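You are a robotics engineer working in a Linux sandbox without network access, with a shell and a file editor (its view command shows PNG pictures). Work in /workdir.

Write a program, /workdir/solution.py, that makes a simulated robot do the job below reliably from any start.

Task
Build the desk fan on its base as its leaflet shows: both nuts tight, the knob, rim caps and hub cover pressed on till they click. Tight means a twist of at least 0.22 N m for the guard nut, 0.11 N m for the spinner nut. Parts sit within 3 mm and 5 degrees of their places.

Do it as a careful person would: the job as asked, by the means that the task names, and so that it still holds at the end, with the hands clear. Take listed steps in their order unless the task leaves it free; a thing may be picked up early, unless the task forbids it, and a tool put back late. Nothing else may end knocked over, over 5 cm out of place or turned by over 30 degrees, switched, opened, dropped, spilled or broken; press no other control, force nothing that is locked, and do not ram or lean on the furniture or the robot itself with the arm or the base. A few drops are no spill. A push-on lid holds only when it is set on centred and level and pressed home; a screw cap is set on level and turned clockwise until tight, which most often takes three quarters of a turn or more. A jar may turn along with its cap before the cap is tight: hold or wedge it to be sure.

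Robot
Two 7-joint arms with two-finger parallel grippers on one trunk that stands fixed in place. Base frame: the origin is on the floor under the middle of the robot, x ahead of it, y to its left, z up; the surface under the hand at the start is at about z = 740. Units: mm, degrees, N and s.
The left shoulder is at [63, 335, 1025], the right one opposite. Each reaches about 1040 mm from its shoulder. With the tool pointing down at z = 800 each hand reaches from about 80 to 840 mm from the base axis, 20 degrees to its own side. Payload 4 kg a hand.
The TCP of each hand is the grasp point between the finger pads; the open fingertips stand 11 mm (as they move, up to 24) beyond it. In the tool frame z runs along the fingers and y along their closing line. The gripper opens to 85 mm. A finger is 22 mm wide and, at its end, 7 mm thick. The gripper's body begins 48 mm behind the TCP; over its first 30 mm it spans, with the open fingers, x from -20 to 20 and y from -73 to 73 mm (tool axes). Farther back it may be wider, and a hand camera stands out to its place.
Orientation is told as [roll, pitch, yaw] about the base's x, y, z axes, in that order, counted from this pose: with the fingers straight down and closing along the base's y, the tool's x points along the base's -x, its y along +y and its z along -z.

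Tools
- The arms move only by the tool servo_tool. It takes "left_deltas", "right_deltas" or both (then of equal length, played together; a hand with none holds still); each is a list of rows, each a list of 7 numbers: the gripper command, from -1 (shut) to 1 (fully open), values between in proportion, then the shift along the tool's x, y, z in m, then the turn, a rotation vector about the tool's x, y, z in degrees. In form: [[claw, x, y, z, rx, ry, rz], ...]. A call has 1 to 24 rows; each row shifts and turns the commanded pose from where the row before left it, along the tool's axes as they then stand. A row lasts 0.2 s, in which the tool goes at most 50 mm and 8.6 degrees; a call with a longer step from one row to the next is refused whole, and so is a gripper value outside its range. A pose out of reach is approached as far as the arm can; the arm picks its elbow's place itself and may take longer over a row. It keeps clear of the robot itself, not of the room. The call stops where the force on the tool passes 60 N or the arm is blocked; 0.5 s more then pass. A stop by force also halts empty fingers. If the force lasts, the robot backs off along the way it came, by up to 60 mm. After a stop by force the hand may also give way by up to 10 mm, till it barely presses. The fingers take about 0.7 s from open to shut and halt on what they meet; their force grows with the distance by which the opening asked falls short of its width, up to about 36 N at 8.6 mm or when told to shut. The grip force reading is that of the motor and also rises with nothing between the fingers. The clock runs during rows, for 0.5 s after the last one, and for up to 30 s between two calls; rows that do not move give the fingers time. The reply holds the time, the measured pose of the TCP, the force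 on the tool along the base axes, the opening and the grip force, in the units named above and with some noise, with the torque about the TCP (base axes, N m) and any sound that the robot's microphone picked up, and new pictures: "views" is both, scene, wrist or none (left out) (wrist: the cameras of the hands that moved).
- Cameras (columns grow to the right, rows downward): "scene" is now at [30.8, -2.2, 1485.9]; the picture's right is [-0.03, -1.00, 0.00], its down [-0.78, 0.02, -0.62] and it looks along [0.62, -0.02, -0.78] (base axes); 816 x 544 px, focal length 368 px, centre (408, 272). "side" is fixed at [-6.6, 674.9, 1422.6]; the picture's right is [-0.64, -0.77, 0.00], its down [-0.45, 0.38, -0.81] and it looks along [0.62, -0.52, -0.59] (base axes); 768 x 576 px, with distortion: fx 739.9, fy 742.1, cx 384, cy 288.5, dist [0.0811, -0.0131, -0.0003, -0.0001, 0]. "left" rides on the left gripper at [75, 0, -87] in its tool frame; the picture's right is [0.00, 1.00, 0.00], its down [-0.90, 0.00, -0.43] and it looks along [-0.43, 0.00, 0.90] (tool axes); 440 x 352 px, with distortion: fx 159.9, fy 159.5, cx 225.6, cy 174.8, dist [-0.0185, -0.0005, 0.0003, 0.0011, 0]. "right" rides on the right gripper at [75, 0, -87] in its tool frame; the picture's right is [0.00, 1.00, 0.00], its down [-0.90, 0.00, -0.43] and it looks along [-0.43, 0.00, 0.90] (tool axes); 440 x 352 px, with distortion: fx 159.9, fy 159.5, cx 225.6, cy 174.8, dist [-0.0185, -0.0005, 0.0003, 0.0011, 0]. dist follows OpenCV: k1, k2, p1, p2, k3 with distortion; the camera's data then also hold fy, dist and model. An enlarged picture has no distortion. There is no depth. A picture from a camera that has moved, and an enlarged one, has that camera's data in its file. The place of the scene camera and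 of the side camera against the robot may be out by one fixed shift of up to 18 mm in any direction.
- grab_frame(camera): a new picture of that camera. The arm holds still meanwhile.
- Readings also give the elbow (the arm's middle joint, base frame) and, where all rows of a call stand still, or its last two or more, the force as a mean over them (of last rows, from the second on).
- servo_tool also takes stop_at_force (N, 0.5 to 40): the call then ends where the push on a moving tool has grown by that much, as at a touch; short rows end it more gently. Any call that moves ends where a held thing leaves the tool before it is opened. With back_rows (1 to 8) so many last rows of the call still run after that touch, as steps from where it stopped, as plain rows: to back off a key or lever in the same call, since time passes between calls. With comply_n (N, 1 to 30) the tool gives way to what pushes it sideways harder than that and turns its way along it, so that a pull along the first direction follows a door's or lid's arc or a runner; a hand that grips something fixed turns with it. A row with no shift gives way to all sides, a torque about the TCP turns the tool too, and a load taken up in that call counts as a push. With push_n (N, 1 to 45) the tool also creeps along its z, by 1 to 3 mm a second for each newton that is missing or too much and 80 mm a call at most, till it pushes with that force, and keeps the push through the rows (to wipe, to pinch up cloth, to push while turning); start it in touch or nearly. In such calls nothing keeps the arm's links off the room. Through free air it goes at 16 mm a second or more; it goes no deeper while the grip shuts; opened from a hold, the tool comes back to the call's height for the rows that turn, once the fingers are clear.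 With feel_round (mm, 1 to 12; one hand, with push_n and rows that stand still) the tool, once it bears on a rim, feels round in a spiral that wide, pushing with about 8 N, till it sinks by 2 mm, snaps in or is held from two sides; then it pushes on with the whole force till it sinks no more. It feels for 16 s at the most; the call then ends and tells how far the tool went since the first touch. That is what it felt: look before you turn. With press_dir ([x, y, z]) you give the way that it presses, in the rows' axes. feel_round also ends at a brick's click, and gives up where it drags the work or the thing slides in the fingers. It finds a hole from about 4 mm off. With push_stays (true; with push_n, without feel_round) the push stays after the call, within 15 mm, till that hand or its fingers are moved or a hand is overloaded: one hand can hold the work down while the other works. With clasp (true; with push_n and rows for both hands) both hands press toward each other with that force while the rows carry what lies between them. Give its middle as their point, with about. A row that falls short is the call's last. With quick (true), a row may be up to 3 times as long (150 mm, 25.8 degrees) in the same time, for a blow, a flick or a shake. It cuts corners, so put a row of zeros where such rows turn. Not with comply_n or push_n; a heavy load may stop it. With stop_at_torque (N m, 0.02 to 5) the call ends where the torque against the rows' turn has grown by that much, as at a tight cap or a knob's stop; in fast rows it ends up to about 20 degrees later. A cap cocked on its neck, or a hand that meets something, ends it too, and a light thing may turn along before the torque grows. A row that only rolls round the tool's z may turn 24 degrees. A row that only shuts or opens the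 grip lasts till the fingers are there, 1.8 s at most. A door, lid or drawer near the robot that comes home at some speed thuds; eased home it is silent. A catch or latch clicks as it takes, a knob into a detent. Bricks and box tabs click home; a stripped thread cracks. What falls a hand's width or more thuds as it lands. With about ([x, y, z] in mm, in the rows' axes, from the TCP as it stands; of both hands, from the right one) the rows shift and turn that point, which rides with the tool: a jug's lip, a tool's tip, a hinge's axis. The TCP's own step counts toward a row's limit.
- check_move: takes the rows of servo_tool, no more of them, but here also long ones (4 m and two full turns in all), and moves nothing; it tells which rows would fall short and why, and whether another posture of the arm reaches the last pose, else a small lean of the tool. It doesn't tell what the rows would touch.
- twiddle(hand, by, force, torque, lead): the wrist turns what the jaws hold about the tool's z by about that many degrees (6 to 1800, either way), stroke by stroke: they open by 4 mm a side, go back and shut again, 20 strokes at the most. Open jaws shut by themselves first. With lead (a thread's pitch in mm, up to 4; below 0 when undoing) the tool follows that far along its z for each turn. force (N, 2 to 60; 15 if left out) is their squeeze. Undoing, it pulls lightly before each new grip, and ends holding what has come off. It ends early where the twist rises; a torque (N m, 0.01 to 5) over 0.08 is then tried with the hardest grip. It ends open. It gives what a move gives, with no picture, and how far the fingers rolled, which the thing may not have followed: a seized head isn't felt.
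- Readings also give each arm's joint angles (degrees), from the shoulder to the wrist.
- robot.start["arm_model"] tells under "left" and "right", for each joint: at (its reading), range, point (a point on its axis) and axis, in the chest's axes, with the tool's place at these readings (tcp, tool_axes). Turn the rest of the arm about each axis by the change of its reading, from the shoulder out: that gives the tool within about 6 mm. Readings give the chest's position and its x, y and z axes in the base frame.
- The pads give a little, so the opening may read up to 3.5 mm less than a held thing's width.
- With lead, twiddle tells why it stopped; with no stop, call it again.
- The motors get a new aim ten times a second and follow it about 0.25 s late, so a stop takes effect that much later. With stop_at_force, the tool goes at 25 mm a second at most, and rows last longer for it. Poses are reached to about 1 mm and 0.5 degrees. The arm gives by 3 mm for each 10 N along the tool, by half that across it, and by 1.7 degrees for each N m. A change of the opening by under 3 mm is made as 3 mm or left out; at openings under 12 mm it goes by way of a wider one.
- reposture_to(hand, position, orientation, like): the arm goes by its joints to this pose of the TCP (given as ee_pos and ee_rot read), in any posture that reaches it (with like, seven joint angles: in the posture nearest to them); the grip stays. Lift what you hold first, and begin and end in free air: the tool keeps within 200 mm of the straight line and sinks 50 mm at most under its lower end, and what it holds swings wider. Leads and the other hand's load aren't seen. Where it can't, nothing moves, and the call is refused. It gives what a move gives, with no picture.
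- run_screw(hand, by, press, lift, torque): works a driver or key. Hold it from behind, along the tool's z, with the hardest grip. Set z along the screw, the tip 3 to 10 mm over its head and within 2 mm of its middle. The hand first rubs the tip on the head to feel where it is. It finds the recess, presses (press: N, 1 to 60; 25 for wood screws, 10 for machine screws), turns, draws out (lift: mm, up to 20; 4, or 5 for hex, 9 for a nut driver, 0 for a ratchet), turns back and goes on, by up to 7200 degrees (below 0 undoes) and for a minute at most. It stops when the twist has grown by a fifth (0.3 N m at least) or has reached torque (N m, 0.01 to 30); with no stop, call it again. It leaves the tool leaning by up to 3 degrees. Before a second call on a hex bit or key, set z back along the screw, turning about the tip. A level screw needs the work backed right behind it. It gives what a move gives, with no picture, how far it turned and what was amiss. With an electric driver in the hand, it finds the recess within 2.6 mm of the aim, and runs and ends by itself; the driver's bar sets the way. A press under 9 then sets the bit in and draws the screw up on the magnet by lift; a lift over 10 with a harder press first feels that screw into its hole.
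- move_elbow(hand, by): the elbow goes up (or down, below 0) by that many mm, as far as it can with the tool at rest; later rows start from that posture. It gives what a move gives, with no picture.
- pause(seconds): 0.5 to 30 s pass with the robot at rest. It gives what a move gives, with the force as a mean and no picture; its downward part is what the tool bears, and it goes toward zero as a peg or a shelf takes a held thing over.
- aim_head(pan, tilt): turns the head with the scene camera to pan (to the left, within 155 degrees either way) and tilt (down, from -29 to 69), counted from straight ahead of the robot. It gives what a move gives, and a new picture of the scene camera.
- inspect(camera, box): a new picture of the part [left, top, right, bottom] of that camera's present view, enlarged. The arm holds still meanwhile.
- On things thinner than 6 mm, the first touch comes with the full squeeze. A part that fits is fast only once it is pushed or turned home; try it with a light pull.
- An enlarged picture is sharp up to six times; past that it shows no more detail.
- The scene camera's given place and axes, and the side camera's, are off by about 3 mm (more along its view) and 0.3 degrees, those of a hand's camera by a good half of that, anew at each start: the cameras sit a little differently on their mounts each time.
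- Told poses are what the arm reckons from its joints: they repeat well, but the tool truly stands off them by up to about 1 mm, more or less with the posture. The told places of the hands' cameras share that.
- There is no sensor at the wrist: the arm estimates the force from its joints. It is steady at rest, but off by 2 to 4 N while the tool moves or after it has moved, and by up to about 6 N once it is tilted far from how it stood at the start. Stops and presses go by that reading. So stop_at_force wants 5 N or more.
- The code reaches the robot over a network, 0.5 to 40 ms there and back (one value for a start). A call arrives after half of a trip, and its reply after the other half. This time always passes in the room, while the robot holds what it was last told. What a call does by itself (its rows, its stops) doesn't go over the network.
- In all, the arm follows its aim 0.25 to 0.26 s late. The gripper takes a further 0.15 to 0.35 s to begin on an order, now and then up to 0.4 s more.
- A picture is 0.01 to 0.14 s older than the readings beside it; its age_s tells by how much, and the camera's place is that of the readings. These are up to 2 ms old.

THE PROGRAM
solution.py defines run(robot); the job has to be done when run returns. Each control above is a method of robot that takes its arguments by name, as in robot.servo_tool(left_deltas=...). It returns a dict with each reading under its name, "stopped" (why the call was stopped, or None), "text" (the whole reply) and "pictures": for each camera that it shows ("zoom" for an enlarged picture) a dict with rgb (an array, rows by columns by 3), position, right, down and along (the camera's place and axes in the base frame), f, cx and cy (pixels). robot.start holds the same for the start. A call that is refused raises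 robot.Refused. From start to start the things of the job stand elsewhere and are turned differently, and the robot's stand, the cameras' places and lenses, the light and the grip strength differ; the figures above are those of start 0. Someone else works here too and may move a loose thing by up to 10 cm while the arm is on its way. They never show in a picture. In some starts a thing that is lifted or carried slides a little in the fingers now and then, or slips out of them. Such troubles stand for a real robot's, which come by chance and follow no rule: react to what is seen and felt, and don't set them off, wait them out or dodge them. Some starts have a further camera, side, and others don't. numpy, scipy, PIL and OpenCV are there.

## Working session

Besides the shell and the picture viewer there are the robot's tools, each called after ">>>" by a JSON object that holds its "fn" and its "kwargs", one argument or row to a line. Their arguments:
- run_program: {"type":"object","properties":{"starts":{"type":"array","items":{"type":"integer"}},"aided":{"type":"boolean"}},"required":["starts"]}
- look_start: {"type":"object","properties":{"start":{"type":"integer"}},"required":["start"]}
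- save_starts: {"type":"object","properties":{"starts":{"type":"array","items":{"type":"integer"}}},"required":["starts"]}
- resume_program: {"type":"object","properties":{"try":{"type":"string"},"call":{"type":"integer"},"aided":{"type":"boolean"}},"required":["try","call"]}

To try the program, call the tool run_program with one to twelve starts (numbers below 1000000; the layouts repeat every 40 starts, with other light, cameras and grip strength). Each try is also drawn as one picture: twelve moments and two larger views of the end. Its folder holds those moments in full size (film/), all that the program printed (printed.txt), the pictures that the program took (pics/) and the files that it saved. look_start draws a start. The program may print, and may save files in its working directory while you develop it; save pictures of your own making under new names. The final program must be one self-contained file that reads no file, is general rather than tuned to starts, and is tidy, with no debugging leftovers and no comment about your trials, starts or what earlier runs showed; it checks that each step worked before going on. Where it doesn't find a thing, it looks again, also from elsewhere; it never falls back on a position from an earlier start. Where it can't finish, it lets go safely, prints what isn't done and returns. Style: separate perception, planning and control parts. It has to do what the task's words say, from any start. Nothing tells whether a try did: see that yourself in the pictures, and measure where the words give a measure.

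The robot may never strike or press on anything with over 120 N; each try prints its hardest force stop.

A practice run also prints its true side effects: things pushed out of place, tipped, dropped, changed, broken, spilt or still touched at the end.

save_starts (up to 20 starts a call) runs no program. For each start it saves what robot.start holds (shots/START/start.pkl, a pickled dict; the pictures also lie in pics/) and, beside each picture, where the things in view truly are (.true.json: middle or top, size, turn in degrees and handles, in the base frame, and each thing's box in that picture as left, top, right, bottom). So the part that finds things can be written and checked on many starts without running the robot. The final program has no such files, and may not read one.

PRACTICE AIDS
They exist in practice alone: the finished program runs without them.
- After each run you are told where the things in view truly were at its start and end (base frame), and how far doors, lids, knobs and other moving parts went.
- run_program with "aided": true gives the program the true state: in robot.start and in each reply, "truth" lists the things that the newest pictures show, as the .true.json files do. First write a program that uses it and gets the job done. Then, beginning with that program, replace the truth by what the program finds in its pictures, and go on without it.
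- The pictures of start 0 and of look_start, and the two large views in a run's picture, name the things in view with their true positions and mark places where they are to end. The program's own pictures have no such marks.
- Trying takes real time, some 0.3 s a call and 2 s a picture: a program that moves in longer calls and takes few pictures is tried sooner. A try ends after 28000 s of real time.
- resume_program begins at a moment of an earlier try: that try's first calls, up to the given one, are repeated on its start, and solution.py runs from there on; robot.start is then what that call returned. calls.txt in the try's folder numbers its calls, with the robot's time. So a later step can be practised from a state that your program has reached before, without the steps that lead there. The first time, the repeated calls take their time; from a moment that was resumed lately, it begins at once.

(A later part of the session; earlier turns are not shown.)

```bash
cd /workdir; cat src/a_head.py src/b_solids.py src/c_parts.py
```

```text
"""Builds the desk fan on its base, in the order of its leaflet.

Layout: geometry helpers, the shapes of the parts, perception, planning,
control, and the job itself. Lengths are in mm, angles in degrees, forces in N.
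"""
import cv2
import numpy as np
from scipy import ndimage
from scipy.spatial.transform import Rotation


# ============================================================================
# Geometry
# ============================================================================

UP = np.array([0.0, 0.0, 1.0])
FINGERS_DOWN = np.diag([-1.0, 1.0, -1.0])


def unit(v):
    v = np.asarray(v, float)
    return v / np.maximum(np.linalg.norm(v, axis=-1, keepdims=True), 1e-9)


def turn(rotvec):
    return Rotation.from_rotvec(np.asarray(rotvec, float), degrees=True).as_matrix()


def rotvec_of(matrix):
    return Rotation.from_matrix(matrix).as_rotvec(degrees=True)


def wrap(angle, period=360.0):
    return (angle + period / 2) % period - period / 2


def heading(angle):
    return np.array([np.cos(np.radians(angle)), np.sin(np.radians(angle)), 0.0])


def bearing(v):
    return float(np.degrees(np.arctan2(v[1], v[0])))


class Pose:
    """A rigid placement: rotation R, then shift p."""

    def __init__(self, p=(0, 0, 0), R=None):
        self.p = np.array(p, float)
        self.R = np.eye(3) if R is None else np.array(R, float)

    @staticmethod
    def level(p, yaw=0.0):
        return Pose(p, turn(UP * yaw))

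    def __matmul__(self, other):
        return Pose(self.p + self.R @ other.p, self.R @ other.R)

    def __call__(self, points):
        return np.asarray(points, float) @ self.R.T + self.p

    def inverse(self):
        return Pose(-self.R.T @ self.p, self.R.T)

    def shifted(self, shift):
        return Pose(self.p + shift, self.R)

    def nudged(self, step):
        """Shifted by step[:3] and turned about its own origin by step[3:]."""
        return Pose(self.p + step[:3], turn(step[3:]) @ self.R)

    @property
    def yaw(self):
        return bearing(self.R[:, 0])

    @property
    def tilt(self):
        return float(np.degrees(np.arccos(np.clip(self.R[2, 2], -1, 1))))


def tool_pose(point, yaw, lean=0.0):
    """Fingers down, turned by yaw, then leant about their closing line."""
    return Pose(point, turn(UP * yaw) @ turn([0, lean, 0]) @ FINGERS_DOWN)


def yaw_and_tilt(tool):
    """Splits the tool's attitude into a yaw and a following turn about a level axis."""
    axis = np.cross(-UP, tool.R[:, 2])
    tilt = unit(axis) * np.degrees(np.arctan2(np.linalg.norm(axis), -tool.R[2, 2]))
    return bearing((turn(-tilt) @ tool.R @ FINGERS_DOWN)[:, 0]), tilt


# ============================================================================
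# Shapes. A part is a list of solids in its own frame, z up from its foot.
# A solid gives its outline (points, tangents, outward hints, edge rounding)
# and the distance at which rays enter it.
# ============================================================================

NOTHING, WHITE, NAVY, AZURE, ORANGE, STEEL, HAND = range(7)


def _slab(start, rays, low, high):
    """The stretch of each ray in which one coordinate lies between two bounds."""
    rays = np.where(np.abs(rays) < 1e-9, 1e-9, rays)
    a, b = (low - start) / rays, (high - start) / rays
    return np.minimum(a, b), np.maximum(a, b)


def _within_radius(start, rays, radius):
    """The stretch of each ray that lies within a radius of the z axis."""
    a = np.maximum((rays[:, :2] ** 2).sum(1), 1e-12)
    b = rays[:, :2] @ start[:2]
    square = b * b - a * (start[:2] @ start[:2] - radius ** 2)
    root = np.sqrt(np.maximum(square, 0))
    return (np.where(square > 0, (-b - root) / a, np.inf),
            np.where(square > 0, (-b + root) / a, -np.inf))


def _ring(radius, spacing):
    count = int(max(12, 2 * np.pi * radius / spacing))
    angles = np.arange(count) * 2 * np.pi / count
    outward = np.stack([np.cos(angles), np.sin(angles), 0 * angles], 1)
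    return outward, np.cross(UP, outward)


def _line(a, b, outward, rounding, spacing):
    count = int(max(2, np.linalg.norm(b - a) / spacing))
    points = a + np.outer((np.arange(count) + 0.5) / count, b - a)
    return points, np.tile(unit(b - a), (count, 1)), np.tile(outward, (count, 1)), rounding


class Tube:
    """An upright cylinder, with a bore if it has one."""

    def __init__(self, tone, radius, z0, z1, bore=0.0, at=(0, 0), rounding=0.0, sharp=True):
        self.tone, self.radius, self.z0, self.z1 = tone, radius, z0, z1
        self.bore, self.rounding, self.sharp = bore, rounding, sharp
        self.at = np.array([at[0], at[1], 0.0])

    def outline(self, eye, spacing):
        b = self.rounding
        for z, side in ((self.z1 - b, 1), (self.z0 + b, -1)):
            out, along = _ring(self.radius, spacing)
            yield self.at + out * (self.radius - b) + UP * z, along, out + side * UP, b
        if self.bore:
            for z, side in ((self.z1, 1), (self.z0, -1)):
                out, along = _ring(self.bore, spacing)
                yield self.at + out * self.bore + UP * z, along, side * UP - out, 0.0
        to_eye = eye - self.at
        reach = np.hypot(*to_eye[:2])
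        if reach > self.radius:
            for side in (1, -1):
                out = heading(bearing(to_eye) + side * np.degrees(np.arccos(self.radius / reach)))
                foot = self.at + out * self.radius
                yield _line(foot + UP * (self.z0 + b), foot + UP * (self.z1 - b), out, 0.0, spacing)

    def hit(self, eye, rays):
        start = eye - self.at
        z_in, z_out = _slab(start[2], rays[:, 2], self.z0, self.z1)
        r_in, r_out = _within_radius(start, rays, self.radius)
        near, far = np.maximum(z_in, r_in), np.minimum(z_out, r_out)
        if self.bore:
            b_in, b_out = _within_radius(start, rays, self.bore)
            near = np.where((b_in < near) & (near < b_out), b_out, near)
        return np.where((near < far) & (far > 0), near, np.inf)


class Block:
    """An upright box, turned by yaw."""

    def __init__(self, tone, half, z0, z1, at=(0, 0), yaw=0.0, rounding=0.0, sharp=True):
        self.tone, self.rounding, self.sharp = tone, rounding, sharp
        self.half = np.array([half[0], half[1], (z1 - z0) / 2])
        self.pose = Pose.level([at[0], at[1], (z0 + z1) / 2], yaw)

    def outline(self, eye, spacing):
        half = self.half - self.rounding
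        for axis in (0, 1):
            along = np.eye(3)[axis] * half[axis]
            for side in (1, -1):
                for level in (1, -1):
                    out = np.eye(3)[1 - axis] * side + UP * level
                    yield _line(self.pose(out * half - along), self.pose(out * half + along),
                                self.pose.R @ out, self.rounding, spacing)

    def hit(self, eye, rays):
        near, far = _slab(self.pose.inverse()(eye), rays @ self.pose.R, -self.half, self.half)
        near, far = near.max(1), far.min(1)
        return np.where((near < far) & (far > 0), near, np.inf)


class Wire:
    """A level ring of round wire."""

    def __init__(self, tone, radius, z, gauge):
        self.tone, self.radius, self.z, self.gauge, self.sharp = tone, radius, z, gauge, True
        self.hit = Tube(tone, radius + gauge, z - gauge / 2, z + gauge / 2, radius - gauge).hit

    def outline(self, eye, spacing):
        out, along = _ring(self.radius, spacing)
        for side in (1, -1):
            yield out * self.radius + UP * self.z, along, out * side, self.gauge


def first_hit(eye, rays, things):
    """Distance to, and tone of, the nearest solid along each ray. things: (solids, pose) pairs."""
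    depth, tone = np.full(len(rays), np.inf), np.full(len(rays), NOTHING)
    for solids, pose in things:
        start, local = pose.inverse()(eye), rays @ pose.R
        for solid in solids:
            distance = solid.hit(start, local)
            nearer = distance < depth
            depth[nearer], tone[nearer] = distance[nearer], solid.tone
    return depth, tone


class Part:
    """What is known of a part.

    solids: its shape. veil: the space that its fine wires fill. marks: rings by which it is
    spotted from afar (tone, height, inner and outer radius, the share of that tone that rules
    the part out, the share that suits it). period: it looks the same after this turn, 0 if round.
    width: the opening that holds it. tips: the height of the fingertips over its foot.
    holds: where on it the fingers can close; on its axis if None.
    """

    def __init__(self, name, solids, marks, radius, height, width, tips=2.5, period=0.0,
                 veil=(), holds=None):
        self.name, self.solids, self.marks = name, solids, marks
        self.cover = list(solids) + list(veil)
        self.radius, self.height, self.period = radius, height, period
        self.width, self.tips, self.holds = width, tips, holds

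    def bounds(self, pose, margin=6.0):
        """Points round the part, to frame a picture."""
        return pose([heading(angle) * (self.radius + margin) + UP * z
                     for angle in range(0, 360, 30) for z in (0, self.height)])


def _plug(name, tone, radius, height, width, bore=0.0, rounding=1.2):
    outside = (radius + 3, radius + 7, 0.8, 0.35)
    marks = [(tone, height, max(bore + 2, radius - 7), radius - 1.5, 0.45, 0.9),
             (tone, height, *outside), (tone, 0, *outside),
             (tone, height, 0, bore - 5, 0.9, 0.3) if bore else (tone, 2, 0, radius - 3, 0.45, 0.9)]
    solids = [Tube(tone, radius, 0, height, bore, rounding=rounding)]
    return Part(name, solids, marks, radius, height, width)


def _veil(radius, z):
    return Tube(NOTHING, radius, z, z + 0.5, sharp=False)


PEG_CIRCLE = 90.0
PEG_ANGLES = (45, 135, 225, 315)
SPINDLE = np.array([105.4, 0.0, 0.0])
PLATE_CORNERS = [(x, y) for x in (-35.3, 97.7) for y in (-31.5, 31.5)]

BASE = Part(
    "base",
    [Block(WHITE, (96.5, 31.5), 0, 28.2, at=(31.2, 0), rounding=1.5),
     Block(WHITE, (66.5, 61.5), 0, 28.2, at=(31.2, 0), rounding=1.5),
     *[Tube(WHITE, 30, 0, 28.2, at=corner, rounding=1.5) for corner in PLATE_CORNERS],
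     Tube(STEEL, 3, 28, 38.5, at=SPINDLE, rounding=2),
     Tube(WHITE, 32.6, 45, 100.3, rounding=2),
     Block(WHITE, (15, 5), 28, 86, at=(0, 43), sharp=False),
     Block(WHITE, (15, 5), 28, 86, at=(0, -43), sharp=False),
     Block(NAVY, (9, 52), 62, 80, sharp=False),
     Block(NAVY, (18.1, 18.1), 100, 101.8, rounding=0.3),
     Tube(NAVY, 13.75, 101.8, 117.6, rounding=1.5),
     Tube(STEEL, 6, 117.6, 121),
     Tube(STEEL, 3, 121, 156.5, rounding=1)],
    [(NAVY, 104, 0, 15, 0.3, 0.9), (WHITE, 100, 26, 31, 0.2, 0.9), (WHITE, 28, 48, 58, 0.2, 0.8)],
    radius=135, height=157, width=27.0, tips=105, period=360)

REAR_GUARD = Part(
    "pegged guard",
    [Tube(NAVY, 81.1, 18, 36, bore=77.9), Wire(NAVY, 47, 2.3, 1), Wire(NAVY, 64, 2.3, 1),
     *[Block(NAVY, (5.75, 30), 0, 4, at=heading(a) * 24.25, yaw=a) for a in (0, 90, 180, 270)],
     *[Block(NAVY, (9, 7.8), 30, 36, at=heading(a) * 89, yaw=a, rounding=0.5) for a in PEG_ANGLES],
     *[Tube(NAVY, 2.9, 36, 51.3, at=heading(a) * PEG_CIRCLE, rounding=2) for a in PEG_ANGLES]],
    [(NAVY, 27, 77, 82, 0.4, 1), (NAVY, 3, 26, 29, 0.3, 1), (NAVY, 36, 104, 112, 0.9, 0.3)],
    radius=98, height=52, width=4.7, tips=21, period=90, veil=[_veil(78, 0)],
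    holds=[Pose.level(heading(a) * 79.4, a + side) for a in range(0, 360, 90) for side in (90, -90)])

DOME = Part(
    "domed guard",
    [Tube(WHITE, 81, 0, 16, bore=77.7), Wire(WHITE, 40, 33, 1), Wire(WHITE, 62, 33, 1),
     Tube(WHITE, 21, 32, 34), Tube(WHITE, 14.2, 34, 47, rounding=0.5),
     *[Tube(WHITE, 9.4, 0, 6, 3.5, heading(a) * PEG_CIRCLE, 0.5) for a in PEG_ANGLES]],
    [(WHITE, 14, 77, 81, 0.3, 0.9), (WHITE, 47, 0, 12, 0.4, 1), (WHITE, 8, 106, 114, 0.7, 0.2)],
    radius=100, height=47, width=30.1, tips=36, period=90, veil=[_veil(78, 15), _veil(64, 31)])

PROPELLER = Part(
    "propeller",
    [Tube(AZURE, 18.9, 0, 26, rounding=0.5), Tube(AZURE, 70, 1, 13, sharp=False),
     Tube(NAVY, 3.25, 25.9, 26.1)],
    [(AZURE, 26, 6, 17, 0.3, 1), (AZURE, 8, 40, 62, 0.15, 0.6), (AZURE, 8, 76, 100, 0.4, 0)],
    radius=70, height=26, width=38.1, tips=15.5)
PROPELLER.cover[1] = Tube(NOTHING, 70, 1, 13)    # between its blades, anything may show

KNOB = _plug("knob", NAVY, 13.9, 16, 27.6)
GUARD_NUT = _plug("guard nut", WHITE, 23.1, 12.6, 45.6, bore=14.4, rounding=0.5)
SPINNER = _plug("spinner nut", ORANGE, 12.9, 15, 25.7)
RIM_CAP = _plug("rim cap", ORANGE, 7.5, 15.2, 14.9)
HUB_COVER = _plug("hub cover", NAVY, 20.9, 17.1, 41.2)


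def fingertip(opening):
    """How far the fingertips stand beyond the TCP."""
    return float(np.sqrt(57.0 ** 2 - ((opening - 11) / 2) ** 2) - 32.3)


def hand_solids(opening):
    """The gripper in the tool frame as its camera sees it, a little oversize."""
    tip, half = fingertip(opening), opening / 2
    solids = [Block(HAND, (22, 45), -90, -44, sharp=False)]
    for side in (1, -1):
        solids += [
            Block(HAND, (12, 6), tip - 38, tip + 0.7, at=(0, side * (half + 5.3)), sharp=False),
            Block(HAND, (15, 12), tip - 45, tip - 14, at=(0, side * (half + 15)), sharp=False),
            Block(HAND, (21, 35), -80, tip - 40, at=(0, side * (half + 33)), sharp=False)]
    return solids
```

```bash
cd /workdir; cat src/d_fit.py src/e_survey.py src/f_measure.py
```

```text
# ============================================================================
# Perception, fine: fitting a part's outline to the edges in pictures
# ============================================================================

BLUENESS = np.array([0, 0, 1, 1, -1, 0, 0])      # sign of blue minus red, by tone


def camera_pose(picture):
    u, _, vt = np.linalg.svd(np.stack([picture[k] for k in ("right", "down", "along")], 1))
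    return Pose(picture["position"], u @ vt)


class View:
    """An undistorted picture, its camera, and the robot's own parts that stand in it."""

    def __init__(self, picture, mount, gains, screens=()):
        self.picture, self.screens = picture, list(screens)
        self.told = camera_pose(picture)
        self.pose = self.told @ mount
        self.f = picture["f"]
        self.centre = np.array([picture["cx"], picture["cy"]]) - 0.5
        self.rgb = cv2.GaussianBlur(picture["rgb"].astype(np.float32), (0, 0), 0.8)
        self.rgb *= np.float32(gains)
        self.size = np.array(self.rgb.shape[1::-1])
        self.cues = np.dstack([self.rgb.mean(2), self.rgb[..., 2] - self.rgb[..., 0]])

    def project(self, points):
        local = (points - self.pose.p) @ self.pose.R
        return local[..., :2] / np.maximum(local[..., 2:], 1.0) * self.f + self.centre

    def rays(self, pixels):
        flat = (pixels - self.centre) / self.f
        return unit(np.c_[flat, np.ones(len(flat))] @ self.pose.R.T)

    def shows(self, pixels, margin=0):
        return ((pixels >= margin) & (pixels < self.size - 1 - margin)).all(-1)

    def mm_per_pixel(self, point):
        return max((point - self.pose.p) @ self.pose.R[:, 2], 30.0) / self.f

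    def sample(self, image, pixels):
        pixels = pixels.astype(np.float32)
        return cv2.remap(image, pixels[..., 0], pixels[..., 1], cv2.INTER_LINEAR,
                         borderMode=cv2.BORDER_REPLICATE)


class Model:
    """Parts that move as one, as (part, place in the model), and other parts near them."""

    def __init__(self, members, near=()):
        self.members, self.near = list(members), list(near)

    @staticmethod
    def of(part, near=()):
        return Model([(part, Pose())], near)


def _visible_edges(view, solids, pose, screens, spacing):
    """Outline points that stand out in a view, their normals in it, and the sign of each step."""
    scale = view.mm_per_pixel(pose.p)
    eye = pose.inverse()(view.pose.p)
    points, outward = [], []
    for solid in solids:
        if solid.sharp:
            for p, along, out, rounding in solid.outline(eye, scale * spacing):
                across = unit(np.cross(along, p - eye))
                across *= np.where((across * out).sum(1) < 0, -1, 1)[:, None]
                points.append(p + rounding * across)
                outward.append(across)
    points, outward = np.concatenate(points), np.concatenate(outward)
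    pixels = view.project(pose(points))
    inside = view.shows(pixels, 3)
    points, outward, pixels = points[inside], outward[inside], pixels[inside]
    normals = unit(view.project(pose(points + 0.1 * outward)) - pixels)

    sides = np.r_[pixels - 1.5 * normals, pixels + max(1.5, 0.7 / scale) * normals]
    depths, tones = first_hit(view.pose.p, view.rays(sides), [(solids, pose)] + screens)
    inner_depth, outer_depth = depths.reshape(2, -1) - np.linalg.norm(points - eye, axis=1)
    inner, outer = tones.reshape(2, -1)
    seen = (np.abs(inner_depth) < 8) & (outer_depth > -2) & (inner != HAND) & (outer != HAND)
    stands_out = (outer_depth > 4) & ((inner != NAVY) | (outer != NAVY))
    keep = seen & ((inner != outer) | stands_out)
    return points[keep], normals[keep], np.sign(BLUENESS[outer] - BLUENESS[inner])[keep]


class Outline:
    """The edge points of a model that a view should show."""

    def __init__(self, view, model, pose, spacing=4.0):
        placed = [(part, pose @ local) for part, local in model.members] + model.near
        pieces = []
        for index, (part, local) in enumerate(model.members):
            screens = [(other.cover, at) for k, (other, at) in enumerate(placed) if k != index]
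            points, normals, sign = _visible_edges(
                view, part.solids, pose @ local, screens + view.screens, spacing)
            pieces.append((local(points), normals, sign))
        self.view = view
        self.points, self.normals, self.sign = map(np.concatenate, zip(*pieces))

    def steps(self, spots, width):
        """The steps in brightness and in blueness across each edge at these pixels."""
        across = width * self.normals[:, None]
        outer = self.view.sample(self.view.cues, spots + across)
        inner = self.view.sample(self.view.cues, spots - across)
        sign = self.sign[:, None]
        change = outer - inner
        step = np.where(sign != 0, sign * change[..., 1], 0.8 * np.abs(change[..., 0]))
        return step, (outer[..., 0] + inner[..., 0]) / 2 + 20

    def find(self, pose, reach):
        """Offsets to the nearest strong edges along the normals, and their strengths."""
        offsets = np.arange(-reach, reach + 0.01, 0.5)
        pixels = self.view.project(pose(self.points))
        step, level = self.steps(pixels[:, None] + offsets[:, None] * self.normals[:, None], 1.2)
        contrast = step / level.mean(1, keepdims=True)
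        best = (contrast * (1 - 0.4 * (offsets / reach) ** 2)).argmax(1)
        best = np.clip(best, 1, len(offsets) - 2)
        a, b, c = (contrast[np.arange(len(best)), best + k] for k in (-1, 0, 1))
        found = (b > 0.045) & (b >= a - 0.02) & (b >= c - 0.02)
        fraction = np.clip(0.5 * (a - c) / np.minimum(a - 2 * b + c, -1e-6), -1, 1)
        return offsets[best] + 0.5 * fraction, np.where(found, np.minimum(b / 0.2, 1), 0)

    def slopes(self, pose):
        """How each edge moves along its normal, in pixels, as its point moves in the room."""
        view = self.view
        local = (pose(self.points) - view.pose.p) @ view.pose.R
        flat = local[:, :2] / local[:, 2:]
        slope = np.c_[self.normals, -(self.normals * flat).sum(1)] * view.f / local[:, 2:]
        return slope @ view.pose.R.T

    def evidence(self, pose, reach):
        """Offsets and weights of the edges; a view counts as about 30 free points."""
        offsets, strength = self.find(pose, reach)
        weights = strength / (1 + (offsets / (0.4 * reach)) ** 2) ** 2
        return offsets, weights * min(1.0, 30 / max(weights.sum(), 1e-6)) / 0.5 ** 2


def slide_to_fit(view, model, pose, reach, turns=(0.0,)):
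    """The best of many level shifts of up to reach, and of the given turns, of a pose."""
    scale = view.mm_per_pixel(pose.p)
    pitch = max(min(2.5 * scale, 2.0), reach / 12)
    steps = pitch * np.arange(-12, 13)
    shifts = np.array([(x, y, 0) for x in steps for y in steps if np.hypot(x, y) <= reach + pitch])
    best_score, best = -1.0, pose
    for angle in turns:
        turned = Pose(pose.p, pose.R @ turn(UP * angle))
        outline = Outline(view, model, turned, spacing=8)
        if len(outline.points) >= 8:
            spots = view.project(turned(outline.points)[:, None] + shifts)
            step, level = outline.steps(spots, max(2.0, 0.7 * pitch / scale))
            scores = np.clip(step / level / 0.4, -0.5, 1).mean(0)
            if scores.max() > best_score:
                best_score, best = scores.max(), turned.shifted(shifts[scores.argmax()])
    return best


def fit_pose(views, model, pose, spread, reaches=(7, 5, 4, 3, 2.5, 2.5)):
    """Refines a pose; also gives the share of the outline that is found in place.

    spread: how far the pose may be off in x, y, z and about these axes.
    """
    start, stiffness = pose, 1 / np.square(spread)
    for index, reach in enumerate(reaches):
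        if index % 2 == 0:
            outlines = [Outline(view, model, pose) for view in views]
            outlines = [outline for outline in outlines if len(outline.points) >= 8]
        if not outlines:
            return start, 0.0
        moved = np.r_[pose.p - start.p, rotvec_of(pose.R @ start.R.T)]
        matrix, vector = np.diag(stiffness), -stiffness * moved
        for outline in outlines:
            offsets, weights = outline.evidence(pose, reach)
            slope = outline.slopes(pose)
            rows = np.c_[slope, np.radians(np.cross(outline.points @ pose.R.T, slope))]
            matrix += rows.T @ (rows * weights[:, None])
            vector += rows.T @ (weights * offsets)
        pose = pose.nudged(np.linalg.solve(matrix, vector))
    offsets, strength = np.concatenate([o.find(pose, 4) for o in outlines], axis=1)
    return pose, float(((np.abs(offsets) < 2) & (strength > 0)).mean())


def fit_mount(views, model, pose, reaches=(9, 7, 5, 4, 3, 2.5, 2.5)):
    """How a hand's camera truly sits, from views of one upright thing from several sides."""
    stiffness = 1 / np.square([50, 50, 0.1, 0.02, 0.02, 10, 1.5, 1.5, 2.0, 0.15, 0.15, 0.15])
    start, mount = pose, np.zeros(6)
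    for reach in reaches:
        moved = np.r_[pose.p - start.p, rotvec_of(pose.R @ start.R.T), mount]
        matrix, vector = np.diag(stiffness), -stiffness * moved
        for view in views:
            view.pose = view.told @ Pose().nudged(mount)
            outline = Outline(view, model, pose)
            if not len(outline.points):
                continue
            offsets, weights = outline.evidence(pose, reach)
            slope, points = outline.slopes(pose), pose(outline.points)
            rows = np.c_[slope, np.radians(np.cross(points - pose.p, slope)), -slope @ view.told.R,
                         -np.radians(np.cross(points - view.pose.p, slope)) @ view.told.R]
            matrix += 0.1 * rows.T @ (rows * weights[:, None])
            vector += 0.1 * rows.T @ (weights * offsets)
        step = np.linalg.solve(matrix, vector)
        pose, mount = pose.nudged(step[:6]), mount + step[6:]
    return Pose().nudged(mount), pose


# ============================================================================
# Perception, coarse: a plan of the table, and spotting parts on it by their tones
# ============================================================================

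TABLE_Z, TRAY_Z, RIM_Z, CLUTTER_Z = 740.0, 744.0, 751.0, 1010.0
TABLE_TINT = np.array([1.02, 1.0, 0.905])
CELL = 2.0
PLAN = np.dstack(np.meshgrid(np.arange(160, 1060, CELL), np.arange(-700, 700, CELL), indexing="ij"))


def plan_points(z):
    return np.dstack([PLAN, np.full(PLAN.shape[:2], float(z))])


def plan_cells(points):
    cells = np.round((np.asarray(points)[..., :2] - PLAN[0, 0]) / CELL).astype(int)
    cells = np.clip(cells, 0, np.array(PLAN.shape[:2]) - 1)
    return cells[..., 0], cells[..., 1]


def grown(mask, by):
    """A mask of the plan, wider by so many mm all round; narrower if below 0."""
    if by < 0:
        return ~grown(~mask, -by)
    return cv2.distanceTransform(np.uint8(~mask), cv2.DIST_L2, 5) * CELL <= by


def ramp(values, zero, one):
    return np.clip((values - zero) / (one - zero), 0, 1)


def colour_gains(view, points):
    """Gains that take a camera's colour cast out, from points that are mostly bare table."""
    pixels = view.project(points)
    pixels = np.round(pixels[view.shows(pixels)]).astype(int)
    if len(pixels) < 100:
        return np.ones(3)
    colours = view.picture["rgb"][pixels[:, 1], pixels[:, 0]].astype(float)
    order = np.argsort(colours.sum(1))
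    table = np.median(colours[order[len(order) // 2:len(order) * 4 // 5]], axis=0) + 1
    return TABLE_TINT * table.mean() / table


def level_cut(view, z):
    """The picture laid out on the level z: log brightness, blueness, greenness, and what shows."""
    pixels = view.project(plan_points(z))
    red, green, blue = np.moveaxis(np.log(view.sample(view.rgb, pixels) + 6), 2, 0)
    return (red + green + blue) / 3, blue - red, green - (red + blue) / 2, view.shows(pixels)


def bare_top(light, blue, shown):
    """The largest even, table-coloured stretch."""
    smooth = cv2.GaussianBlur(light, (0, 0), 0.8)
    even = cv2.morphologyEx(smooth, cv2.MORPH_GRADIENT, np.ones((3, 3), np.uint8)) < 0.07
    tinted = np.abs(cv2.GaussianBlur(blue, (0, 0), 2) + 0.12) < 0.09
    labels, count = ndimage.label(grown(even & tinted & shown, -4))
    if not count:
        return shown
    return grown(labels == np.bincount(labels[labels > 0]).argmax(), 6)


def daylight(light, bare):
    """The brightness that the bare table has, or would have, in each cell."""
    weight = np.float32(bare) + 1e-4
    small = [cv2.GaussianBlur(cv2.resize(m, None, fx=0.1, fy=0.1, interpolation=cv2.INTER_AREA),
                              (0, 0), 4) for m in (light * weight, weight)]
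    return cv2.resize(small[0] / small[1], light.shape[::-1])


def _oblong(light, centre, size, angle):
    """The cells of a dark oblong, with its rough sides drawn in onto clear edges."""
    best_score, best = -np.inf, None
    rulers = [np.arange(-side / 2 - 10, side / 2 + 10) for side in size]
    for yaw in angle + np.arange(-4, 4.1, 0.5):
        axes = np.array([heading(yaw)[:2], heading(yaw + 90)[:2]])
        spots = (centre + np.dstack(np.meshgrid(*rulers, indexing="ij")) @ axes - PLAN[0, 0]) / CELL
        patch = cv2.remap(light, np.float32(spots[..., 1]), np.float32(spots[..., 0]),
                          cv2.INTER_LINEAR, borderMode=cv2.BORDER_REPLICATE)
        score, low, high = 0.0, [], []
        for ruler, lines in zip(rulers, (patch, patch.T)):
            rise = np.clip(lines[4:] - lines[:-4], -0.3, 0.3)[:, 30:-30].mean(1)
            rise *= 1 - 0.02 * np.clip(np.abs(ruler[2:-2]) - ruler[-40], 0, None)
            low.append(ruler[2:52][rise[:50].argmin()])
            high.append(ruler[-52:-2][rise[-50:].argmax()])
            score += rise[-50:].max() - rise[:50].min()
        if score > best_score:
            best_score, best = score, (axes, low, high)
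    axes, low, high = best
    local = (PLAN - centre) @ axes.T
    return ((local >= low) & (local <= high)).all(2)


class Table:
    """A plan of the table from an overview: bare top, trays, and the area where parts may lie."""

    def __init__(self, view):
        light, blue, _, shown = level_cut(view, TABLE_Z)
        self.bare = bare_top(light, blue, shown)
        self.floor = np.full(light.shape, TABLE_Z)
        trays = self._trays(view, daylight(light, self.bare))
        self.floor[grown(trays, 1)] = RIM_Z
        self.floor[grown(trays, -5)] = TRAY_Z
        self.trays = trays
        self.area = ndimage.binary_fill_holes(grown(grown(self.bare | trays, 90), -88))
        self.floor[~self.area] = CLUTTER_Z

    @staticmethod
    def _trays(view, daylight_level):
        """Dark grey oblongs, taken where both their foot and their rim are dark in the picture."""
        (foot, blue, _, shown), rim = level_cut(view, TABLE_Z), level_cut(view, RIM_Z)[0]
        light = np.maximum(foot, rim) - daylight_level
        dark = shown & (light < -0.25) & (blue > -0.06) & (blue < 0.3)
        labels, count = ndimage.label(grown(grown(dark, -8), 8))
        trays = np.zeros(dark.shape, bool)
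        for label in range(1, count + 1):
            spots = np.float32(PLAN[labels == label])
            if len(spots) * CELL ** 2 > 15000:
                centre, size, angle = cv2.minAreaRect(spots)
                if 200 < min(size) and max(size) < 450:
                    trays |= _oblong(light, np.array(centre), size, angle)
        return trays

    def covers(self, other):
        """Whether this plan misses nothing of another, so that it can take its place."""
        return (self.trays.sum() > 0.93 * other.trays.sum()
                and self.area.sum() > 0.93 * other.area.sum())

    def height(self, points):
        return self.floor[plan_cells(points)]

    def ground(self, point):
        """The height at which a thing stands here."""
        return TRAY_Z if self.trays[plan_cells(point)] else TABLE_Z

    def on_edge(self, part, point):
        """Whether a part here may lie across a tray's rim."""
        under = self.trays[plan_cells(point + [heading(a) * (part.radius - 8) * 0.9
                                               for a in range(0, 360, 20)])]
        return bool(under.any() and not under.all())


class Spotter:
    """Spots parts in one view of the table, by rings of their tones."""

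    def __init__(self, view, table):
        self.view, self.table, self.cuts = view, table, {}
        light, blue, _, shown = level_cut(view, TABLE_Z)
        self.daylight = daylight(light, bare_top(light, blue, shown & table.area))

    def tone(self, tone, z):
        """How surely the picture shows this tone over each cell, at the level z."""
        if z not in self.cuts:
            self.cuts[z] = level_cut(self.view, z)
        light, blue, green, shown = self.cuts[z]
        light = light - self.daylight
        if tone == ORANGE:
            return shown * ramp(blue, -0.35, -0.65)
        if tone == WHITE:
            return shown * ramp(light, -0.05, 0.15) * ramp(np.abs(blue), 0.4, 0.25) \
                * np.maximum(ramp(blue, -0.11, -0.07), ramp(light, 0.12, 0.25))
        cold = shown * ramp(blue, 0.15, 0.4)
        if tone == NAVY:
            return cold * ramp(green, 0.04, -0.03)
        return cold * ramp(green, -0.01, 0.05) * ramp(light, -0.75, -0.5)

    def scores(self, part):
        score = np.float32(self.table.area)
        for tone, z, inner, outer, worst, best in part.marks:
            steps = CELL * np.arange(-(outer // CELL), outer // CELL + 1)
            distance = np.hypot(*np.meshgrid(steps, steps))
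            ring = np.float32((distance >= inner) & (distance <= outer))
            share = cv2.filter2D(np.float32(self.tone(tone, TRAY_Z + z)), -1, ring / ring.sum())
            score = score * ramp(share, worst, best) * (1 + 0.1 * np.sign(best - worst) * share)
        return score

    def spot(self, part, known, count=1):
        """Up to count places where the part seems to stand, best first, beside the known things."""
        score, found = self.scores(part), []
        screens = [(other.cover, pose) for other, pose in known] + self.view.screens
        eye = self.view.pose.p
        for _ in range(count + 12):
            cell = np.unravel_index(score.argmax(), score.shape)
            if score[cell] < 0.3 or len(found) == count:
                break
            point = np.r_[PLAN[cell], self.table.ground(PLAN[cell])]
            sight = unit(point + UP * part.marks[0][1] - eye)
            if np.isinf(first_hit(eye, sight[None], screens)[0][0]):
                found.append((float(score[cell]), Pose(point)))
            score[np.linalg.norm(PLAN - PLAN[cell], axis=2) < min(1.8 * part.radius, 60)] = 0
        return found


# ============================================================================
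# Perception, measuring: where a part stands, how it is held, how it is seated
# ============================================================================

LEVEL = (4, 4, 0.05, 0.02, 0.02, 4)
SLIDING = (4, 4, 0.05, 0.02, 0.02, 0.02)
SINKING = (0.05, 0.05, 4, 0.02, 0.02, 0.02)
UPRIGHT = (4, 4, 4, 0.02, 0.02, 0.02)
FREE = (4, 4, 4, 5, 5, 4)
ENOUGH = 0.48                                    # of an outline, to take a part as found
CLEARLY = 0.08                                   # more of it, to prefer a less likely pose


def turns_of(part, within):
    """The turns to try for a part whose yaw is known within so many degrees."""
    within = min(within, part.period / 2)
    return np.linspace(-within, within, 2 * int(np.ceil(within / 4)) + 1)


def locate(view, model, pose, reach, turns=(0.0,), spread=LEVEL):
    """A level model within reach of a pose, and the share of its outline that is found."""
    pose = slide_to_fit(view, model, pose, reach, turns)
    if reach > 12:
        pose = slide_to_fit(view, model, pose, reach / 5, (-2, 0, 2) if len(turns) > 1 else turns)
    return fit_pose([view], model, pose, spread)


def locate_base(view, pose):
    """The bare base, turned any way, near a spot."""
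    model = Model.of(BASE)
    pose = slide_to_fit(view, model, pose, 8, range(0, 360, 5))
    return max((locate(view, model, Pose.level(pose.p, pose.yaw + turned), 8, turns_of(BASE, 8))
                for turned in (0, 180)), key=lambda fit: fit[1])


def locate_turned(view, model, pose):
    """A model that may have turned any way about its own upright axis."""
    def score(yaw):
        turned = Pose.level(pose.p, yaw)
        outline = Outline(view, model, turned, spacing=8)
        if not len(outline.points):
            return 0.0
        offsets, strength = outline.find(turned, 5)
        return (strength * (np.abs(offsets) < 4)).mean()

    yaw = max(pose.yaw + np.arange(0, 360, 3), key=score)
    unturned, support = fit_pose([view], model, pose, LEVEL)
    return max((unturned, support + CLEARLY),
               *(locate(view, model, Pose.level(pose.p, yaw + quarter), 3, (-2, -1, 0, 1, 2))
                 for quarter in range(0, 360, 90)), key=lambda fit: fit[1])


def locate_held(view, part, pose, near):
    """A part in the fingers. It counts as slid along them only where that shows clearly."""
    model = Model.of(part, near)
    firm, support = locate(view, model, pose, 6, turns_of(part, 8))
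    slid, slid_support = fit_pose([view], model, firm, FREE if part.period else UPRIGHT)
    moved = np.abs(part.bounds(slid, 0) - part.bounds(firm, 0))[:, 2].max()
    if moved > 1.8 and slid_support > support + CLEARLY * (0.6 if part.period else 2.5):
        return slid, slid_support
    return firm, support


def locate_seated(view, part, low, high, near):
    """A part on its seat, between two poses."""
    model = Model.of(part, near)
    if part.period:
        pose, _ = locate(view, model, low, 5, turns_of(part, 6))
        return fit_pose([view], model, pose, FREE)
    starts = [low.shifted(UP * dz) for dz in np.arange(0, high.p[2] - low.p[2] + 1.5, 1.5)]
    pose, _ = max((fit_pose([view], model, start, SINKING) for start in starts),
                  key=lambda fit: fit[1])
    return fit_pose([view], model, pose, SLIDING)
```

```bash
cd /workdir; cat src/g_plan.py
```

```text
# ============================================================================
# Planning: the leaflet's steps, what stands where, and how the hands take things
# ============================================================================

REST_Z, TRAVEL_Z, HOVER_Z = 1090.0, 985.0, 840.0
FINGER_ROOM = 11.0


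class Step:
    """One part onto its host. Heights are those of the part's foot over the table: where it
    meets the fan, where it comes to rest, and where it is once pressed or screwed home."""

    def __init__(self, part, host, mouth, rest, home=None, at=(0, 0, 0), torque=None):
        self.part, self.host, self.at, self.torque = part, host, np.array(at, float), torque
        self.mouth, self.rest, self.home = mouth, rest, home or rest
        self.clicks = home is not None and torque is None


LEAFLET = [
    Step(KNOB, BASE, 40, 29, home=28.3, at=SPINDLE),
    Step(REAR_GUARD, BASE, 157, 100.2),
    Step(GUARD_NUT, BASE, 157, 110, home=104.2, torque=0.45),
    Step(PROPELLER, BASE, 157, 121),
    Step(SPINNER, BASE, 157, 153, home=147, torque=0.22),
    Step(DOME, REAR_GUARD, 163, 136.2),
    *[Step(RIM_CAP, REAR_GUARD, 152, 143, home=142.2, at=heading(a) * PEG_CIRCLE)
      for a in PEG_ANGLES],
    Step(HUB_COVER, DOME, 183, 171.3, home=170.3),
]


class Thing:
    """A part and where it is."""

    def __init__(self, part, pose):
        self.part, self.pose = part, pose


class World:
    """The table, the loose things on it, and the fan with the parts that it has so far."""

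    def __init__(self):
        self.table, self.fan = None, None
        self.built, self.loose = [(BASE, Pose())], []

    def fan_parts(self):
        return [(part, self.fan @ local) for part, local in self.built]

    def fan_bounds(self, margin):
        """Points round the fan, to frame a picture."""
        plate = self.fan([np.r_[corner, 0] + heading(a) * (30 + margin)
                          for corner in PLATE_CORNERS for a in range(0, 360, 45)])
        return np.concatenate([plate, self.fan([[0, 0, BASE.height + margin]]),
                               *(part.bounds(pose, margin) for part, pose in self.fan_parts()[1:])])

    def parts(self, but=None):
        return self.fan_parts() + [(t.part, t.pose) for t in self.loose if t is not but]

    def loose_ones(self, part):
        return [thing for thing in self.loose if thing.part is part]

    def seat(self, step, height):
        """The pose of a step's part, at this height over the table."""
        host = self.fan @ next(local for part, local in self.built if part is step.host)
        return Pose.level(np.r_[host(step.at)[:2], TABLE_Z + height], host.yaw + bearing(step.at))

    def heights(self, points, parts):
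        """The top of whatever stands on the table at these points."""
        heights = self.table.height(points)
        for part, pose in parts:
            near = np.linalg.norm(points[:, :2] - pose.p[:2], axis=1) < part.radius + 5
            if near.any():
                eye = pose.p + 1e5 * UP
                rays = unit(points[near] - eye)
                tops = eye[2] + first_hit(eye, rays, [(part.cover, pose)])[0] * rays[:, 2]
                heights[near] = np.maximum(heights[near], tops)
        return heights


def hand_hull(width, margin):
    """Points under each piece of a hand that opens round something so wide, in the tool frame."""
    tip, half = fingertip(width), width / 2
    back = half + FINGER_ROOM / 2
    sheets = [(-38, 38, -38, 38, -75), (58, 102, -20, 20, -75), (30, 78, -47, 47, -138),
              (-46, 46, -46, 46, -170), (-20, 20, -back - 42, back + 42, tip - 52)]
    for reach, thick, z in ((11, 7, tip), (14, 15, tip - 18), (15, 27, tip - 34)):
        sheets += [(-reach, reach, half + margin, back + thick, z),
                   (-reach, reach, -back - thick, -half - margin, z)]
    return np.array([[(x, y, z + (0.5 if z == tip else margin))
                      for x in np.linspace(x0 - margin, x1 + margin, 7)
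                      for y in np.linspace(y0 - margin, y1 + margin, 7)]
                     for x0, x1, y0, y1, z in sheets])


def crowding(world, parts, tools, width):
    """For each tool pose, a cost that grows as the hand comes near other things."""
    costs = np.zeros(len(tools))
    for margin, weight in ((0, 20), (3, 4), (9, 1)):
        hull = hand_hull(width, margin)
        points = np.array([tool(hull) for tool in tools])
        hits = (world.heights(points.reshape(-1, 3), parts).reshape(points.shape[:3])
                > points[..., 2])
        costs += weight * (hits.any(2) + 2 * hits.mean(2)).sum(1)
    return costs


class Reach:
    """Where an arm can put its tool, from the robot's model of it."""

    def __init__(self, model, chest):
        joints = np.array(model["point"])
        self.shoulder = chest + joints[1]
        self.length = np.linalg.norm(joints[[3, 5]] - joints[[1, 3]], axis=1).sum() - 14
        self.hand = np.linalg.norm(model["tcp"] - joints[5])

    def outward(self, point):
        return unit((point - self.shoulder) * [1, 1, 0])

    def distance(self, point):
        return float(np.linalg.norm((point - self.shoulder)[:2]))

    def shortfall(self, tool):
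        """How much nearer to the shoulder the wrist would have to be."""
        wrist = tool([0, 0, -self.hand])
        level = np.sqrt(max(self.length ** 2 - (wrist - self.shoulder)[2] ** 2, 0))
        return max(self.distance(wrist) - level, 0.0)

    def drawn_in(self, tool):
        return tool.shifted(-self.outward(tool.p) * self.shortfall(tool))

    def over(self, point, z, roll=0.0, yaw=None):
        """Fingers down over a point, at a yaw or so far from the middle of the last joint's range."""
        yaw = bearing(self.outward(point)) + 180 + roll if yaw is None else yaw
        return self.drawn_in(tool_pose([*point[:2], z], yaw))

    def elbow_up(self, point):
        """Roughly the first six joints' angles with the elbow on top and the tool over a point."""
        return [-bearing(self.outward(point)), 15.0, 0.0, 90.0, 0.0, 75.0]

    def leant(self, tool, pivot):
        """The pose, with the wrist leant toward the shoulder about a pivot till it is in reach."""
        axis = np.cross(self.outward(tool.p), UP)
        for angle in np.arange(0, 30.1, 1.0):
            swing = turn(axis * angle)
            leant = Pose(pivot + swing @ (tool.p - pivot) + UP * 0.2 * angle, swing @ tool.R)
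            if not self.shortfall(leant):
                break
        return leant

    def strain(self, tool):
        """A cost for a pose out of reach, or near the end of the last joint's range."""
        roll = abs(wrap(bearing(tool.R[:, 0]) - bearing(self.outward(tool.p))))
        return 5 * self.shortfall(tool) + roll / 120 + max(roll - 135, 0) ** 2 / 40


def plan_grip(world, reach, thing, offset=0.0):
    """The tool pose that takes a thing best; its middle lies offset from the pads' middle."""
    part, pose = thing.part, thing.pose
    holds = part.holds or [Pose.level((0, 0, 0), yaw) for yaw in range(0, 360, 10)]
    over_rim = RIM_Z + 1.5 - pose.p[2]
    tips = [part.tips] + ([over_rim] if part.tips < over_rim < part.height - 3 else [])
    tools, costs = [], []
    for height in tips:
        for hold in holds:
            between = pose(hold.p + UP * height)
            tool = tool_pose(between + UP * fingertip(part.width), pose.yaw + hold.yaw)
            tool = reach.leant(tool @ Pose((offset, 0, 0)), between)
            tools.append(tool)
            askew = abs(tool.R[2, 1]) * max(part.width, 30)
            sag = 3 * abs(tool.R[:, 0] @ pose.R[:, 0]) if part is BASE else 0
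            costs.append(reach.strain(tool) + 3 * askew + 40 * (1 + tool.R[2, 2]) + sag
                         + 1.0 * (height - part.tips))
    others = [(other, at) for other, at in world.parts(but=thing) if other is not BASE
              or part is not BASE]
    return tools[np.argmin(costs + crowding(world, others, tools, part.width))]


def expected_grasp(tool, thing):
    """A thing's pose in the tool's frame, once the pads have centred and squared it."""
    part, grasp = thing.part, tool.inverse() @ thing.pose
    axis = unit(grasp.R[:, 2] * [1, 0, 1])
    along = grasp.R[:, 0] if part.period else np.array([-1.0, 0.0, 0.0])
    across = unit(np.cross(axis, along))
    foot = grasp.p if part.holds else grasp.p * [1, 0, 1]
    return Pose(foot, np.stack([np.cross(across, axis), across, axis], 1))


def plan_placing(world, reach, part, grasp, seat, lift=25.0):
    """The turn of a seat at which a held part goes onto it best, and the cost of that."""
    seats = [seat @ Pose.level((0, 0, 0), yaw) for yaw in np.arange(0, 360, part.period or 15)]
    tools = [turned @ grasp.inverse() for turned in seats]
    costs = crowding(world, world.parts(), tools, part.width)
    costs += [reach.strain(tool.shifted(UP * lift)) + reach.distance(tool.p) / 200
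              for tool in tools]
    return seat.inverse() @ seats[costs.argmin()], costs.min()


def plan_offset(world, reach, step):
    """A rim cap is held at that edge of the pads which will face the fan."""
    if step.part is not RIM_CAP:
        return 0.0
    height = step.part.tips + fingertip(step.part.width)
    seat = world.seat(step, step.rest)
    return min((4.5, -4.5), key=lambda offset: plan_placing(
        world, reach, step.part, Pose((-offset, 0, height), FINGERS_DOWN), seat)[1])


def plan_lookout(reach, part, grasp, tool):
    """A pose high over the seat from which the held part leaves the fan in sight."""
    high = Pose([*tool.p[:2], TRAVEL_Z], tool.R)
    if part.radius < 30:
        return reach.drawn_in(high)
    sides = (np.sign(grasp.p[1]),) if part.holds else (1, -1)
    aside = [reach.drawn_in(high @ Pose((-30, side * (part.radius + 30), 0))) for side in sides]
    return min(aside, key=lambda pose: reach.distance(pose.p))


def plan_press_way(world, reach, step):
    """Down, leant against the arm's own give and toward the shaft, so the fan does not rock."""
    seat = world.seat(step, 0).p
    return -UP - 0.1 * reach.outward(seat) + 0.1 * (world.fan.p - seat) / PEG_CIRCLE * (step.part is RIM_CAP)


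def plan_clear_spot(world, reach, part, near):
    """Flat room for a part and the hand that takes it, as near to a point as there is any."""
    ring = np.array([heading(a) * share for a in range(0, 360, 20) for share in (0.4, 0.7, 1)])
    spots = np.array([(x, y, TABLE_Z) for x in range(280, 760, 20) for y in range(-560, 561, 20)],
                     float)
    around = (spots[:, None] + ring * (part.radius + 35)).reshape(-1, 3)
    heights = world.heights(around, world.parts()).reshape(len(spots), -1)
    distances = np.array([reach.distance(spot) for spot in spots])
    costs = (100 * np.ptp(heights, axis=1) + 100 * (heights.max(1) > TRAY_Z)
             + 10 * np.clip(np.abs(distances - 480) - 160, 0, None)
             + 10 * np.clip(210 - np.linalg.norm(spots - world.fan.p, axis=1), 0, None)
             + np.linalg.norm((spots - near)[:, :2], axis=1))
    spot = spots[costs.argmin()]
    return np.r_[spot[:2], world.table.ground(spot)]


def plan_base_shift(world, reaches):
    """A shift over free table that brings the base well within the reach of both hands."""
    def outline(margin):
        return world.fan([np.r_[corner, 0] + heading(a) * (30 + margin)
                          for corner in PLATE_CORNERS for a in range(0, 360, 30)]
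                         + [(x, side * (61.5 + margin), 0) for x in (0, 31, 62) for side in (1, -1)])

    loose = [(thing.part, thing.pose) for thing in world.loose]
    shifts = [np.array([x, y, 0.0]) for x in range(0, -330, -10) for y in range(-100, 101, 10)]

    def cost(shift):
        shaft = world.fan.p + shift
        way = np.concatenate([outline(3) + share * shift for share in np.linspace(0.1, 1, 10)])
        on_the_way = world.heights(way, loose)
        return (30 * ((on_the_way > TABLE_Z) & (on_the_way < CLUTTER_Z)).sum()
                + 200 * (world.heights(outline(8) + shift, loose) > TABLE_Z).sum()
                + 20 * (world.table.height(outline(25) + shift) == CLUTTER_Z).sum()
                + sum(2 * max(reach.distance(shaft) - 580, 0) for reach in reaches)
                + sum(2 * max(190 - np.linalg.norm((pose.p - shaft)[:2]), 0) for _, pose in loose)
                + 0.1 * np.linalg.norm(shift) + 10 * shift.any())

    return min(shifts, key=cost)


def plan_steadying(world, reach):
    """A leant pose whose shut fingertips rest on the base's plate, clear of the other hand."""
    side = np.sign(world.fan.inverse()(reach.shoulder)[1])
    spot = world.fan([100, side * 41, 28.2])
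    tools, costs = [], []
    for swing in (-15, 0, 15, 30, 45):
        outward = world.fan.yaw + side * (90 - swing)
        for lean in (40, 50):
            for roll in (0, 60, -60, 90, -90):
                tool = tool_pose(spot, outward, lean) @ Pose((0, 0, -fingertip(0)), turn(UP * roll))
                tools.append(tool)
                hull = tool(hand_hull(0, 0).reshape(-1, 3)) - world.fan.p
                swept = (np.linalg.norm(hull[:, :2], axis=1) < 125) & (hull[:, 2] > 160)
                cramped = max(330 - np.linalg.norm(tool([0, 0, -reach.hand]) - reach.shoulder), 0)
                costs.append(5 * reach.shortfall(tool) + swept.sum() + cramped / 3
                             + abs(roll) / 60 + abs(swing - 15) / 30)
    raised = [tool.shifted(UP * 14) for tool in tools]
    return tools[np.argmin(costs + crowding(world, world.parts(), raised, 0))]
```

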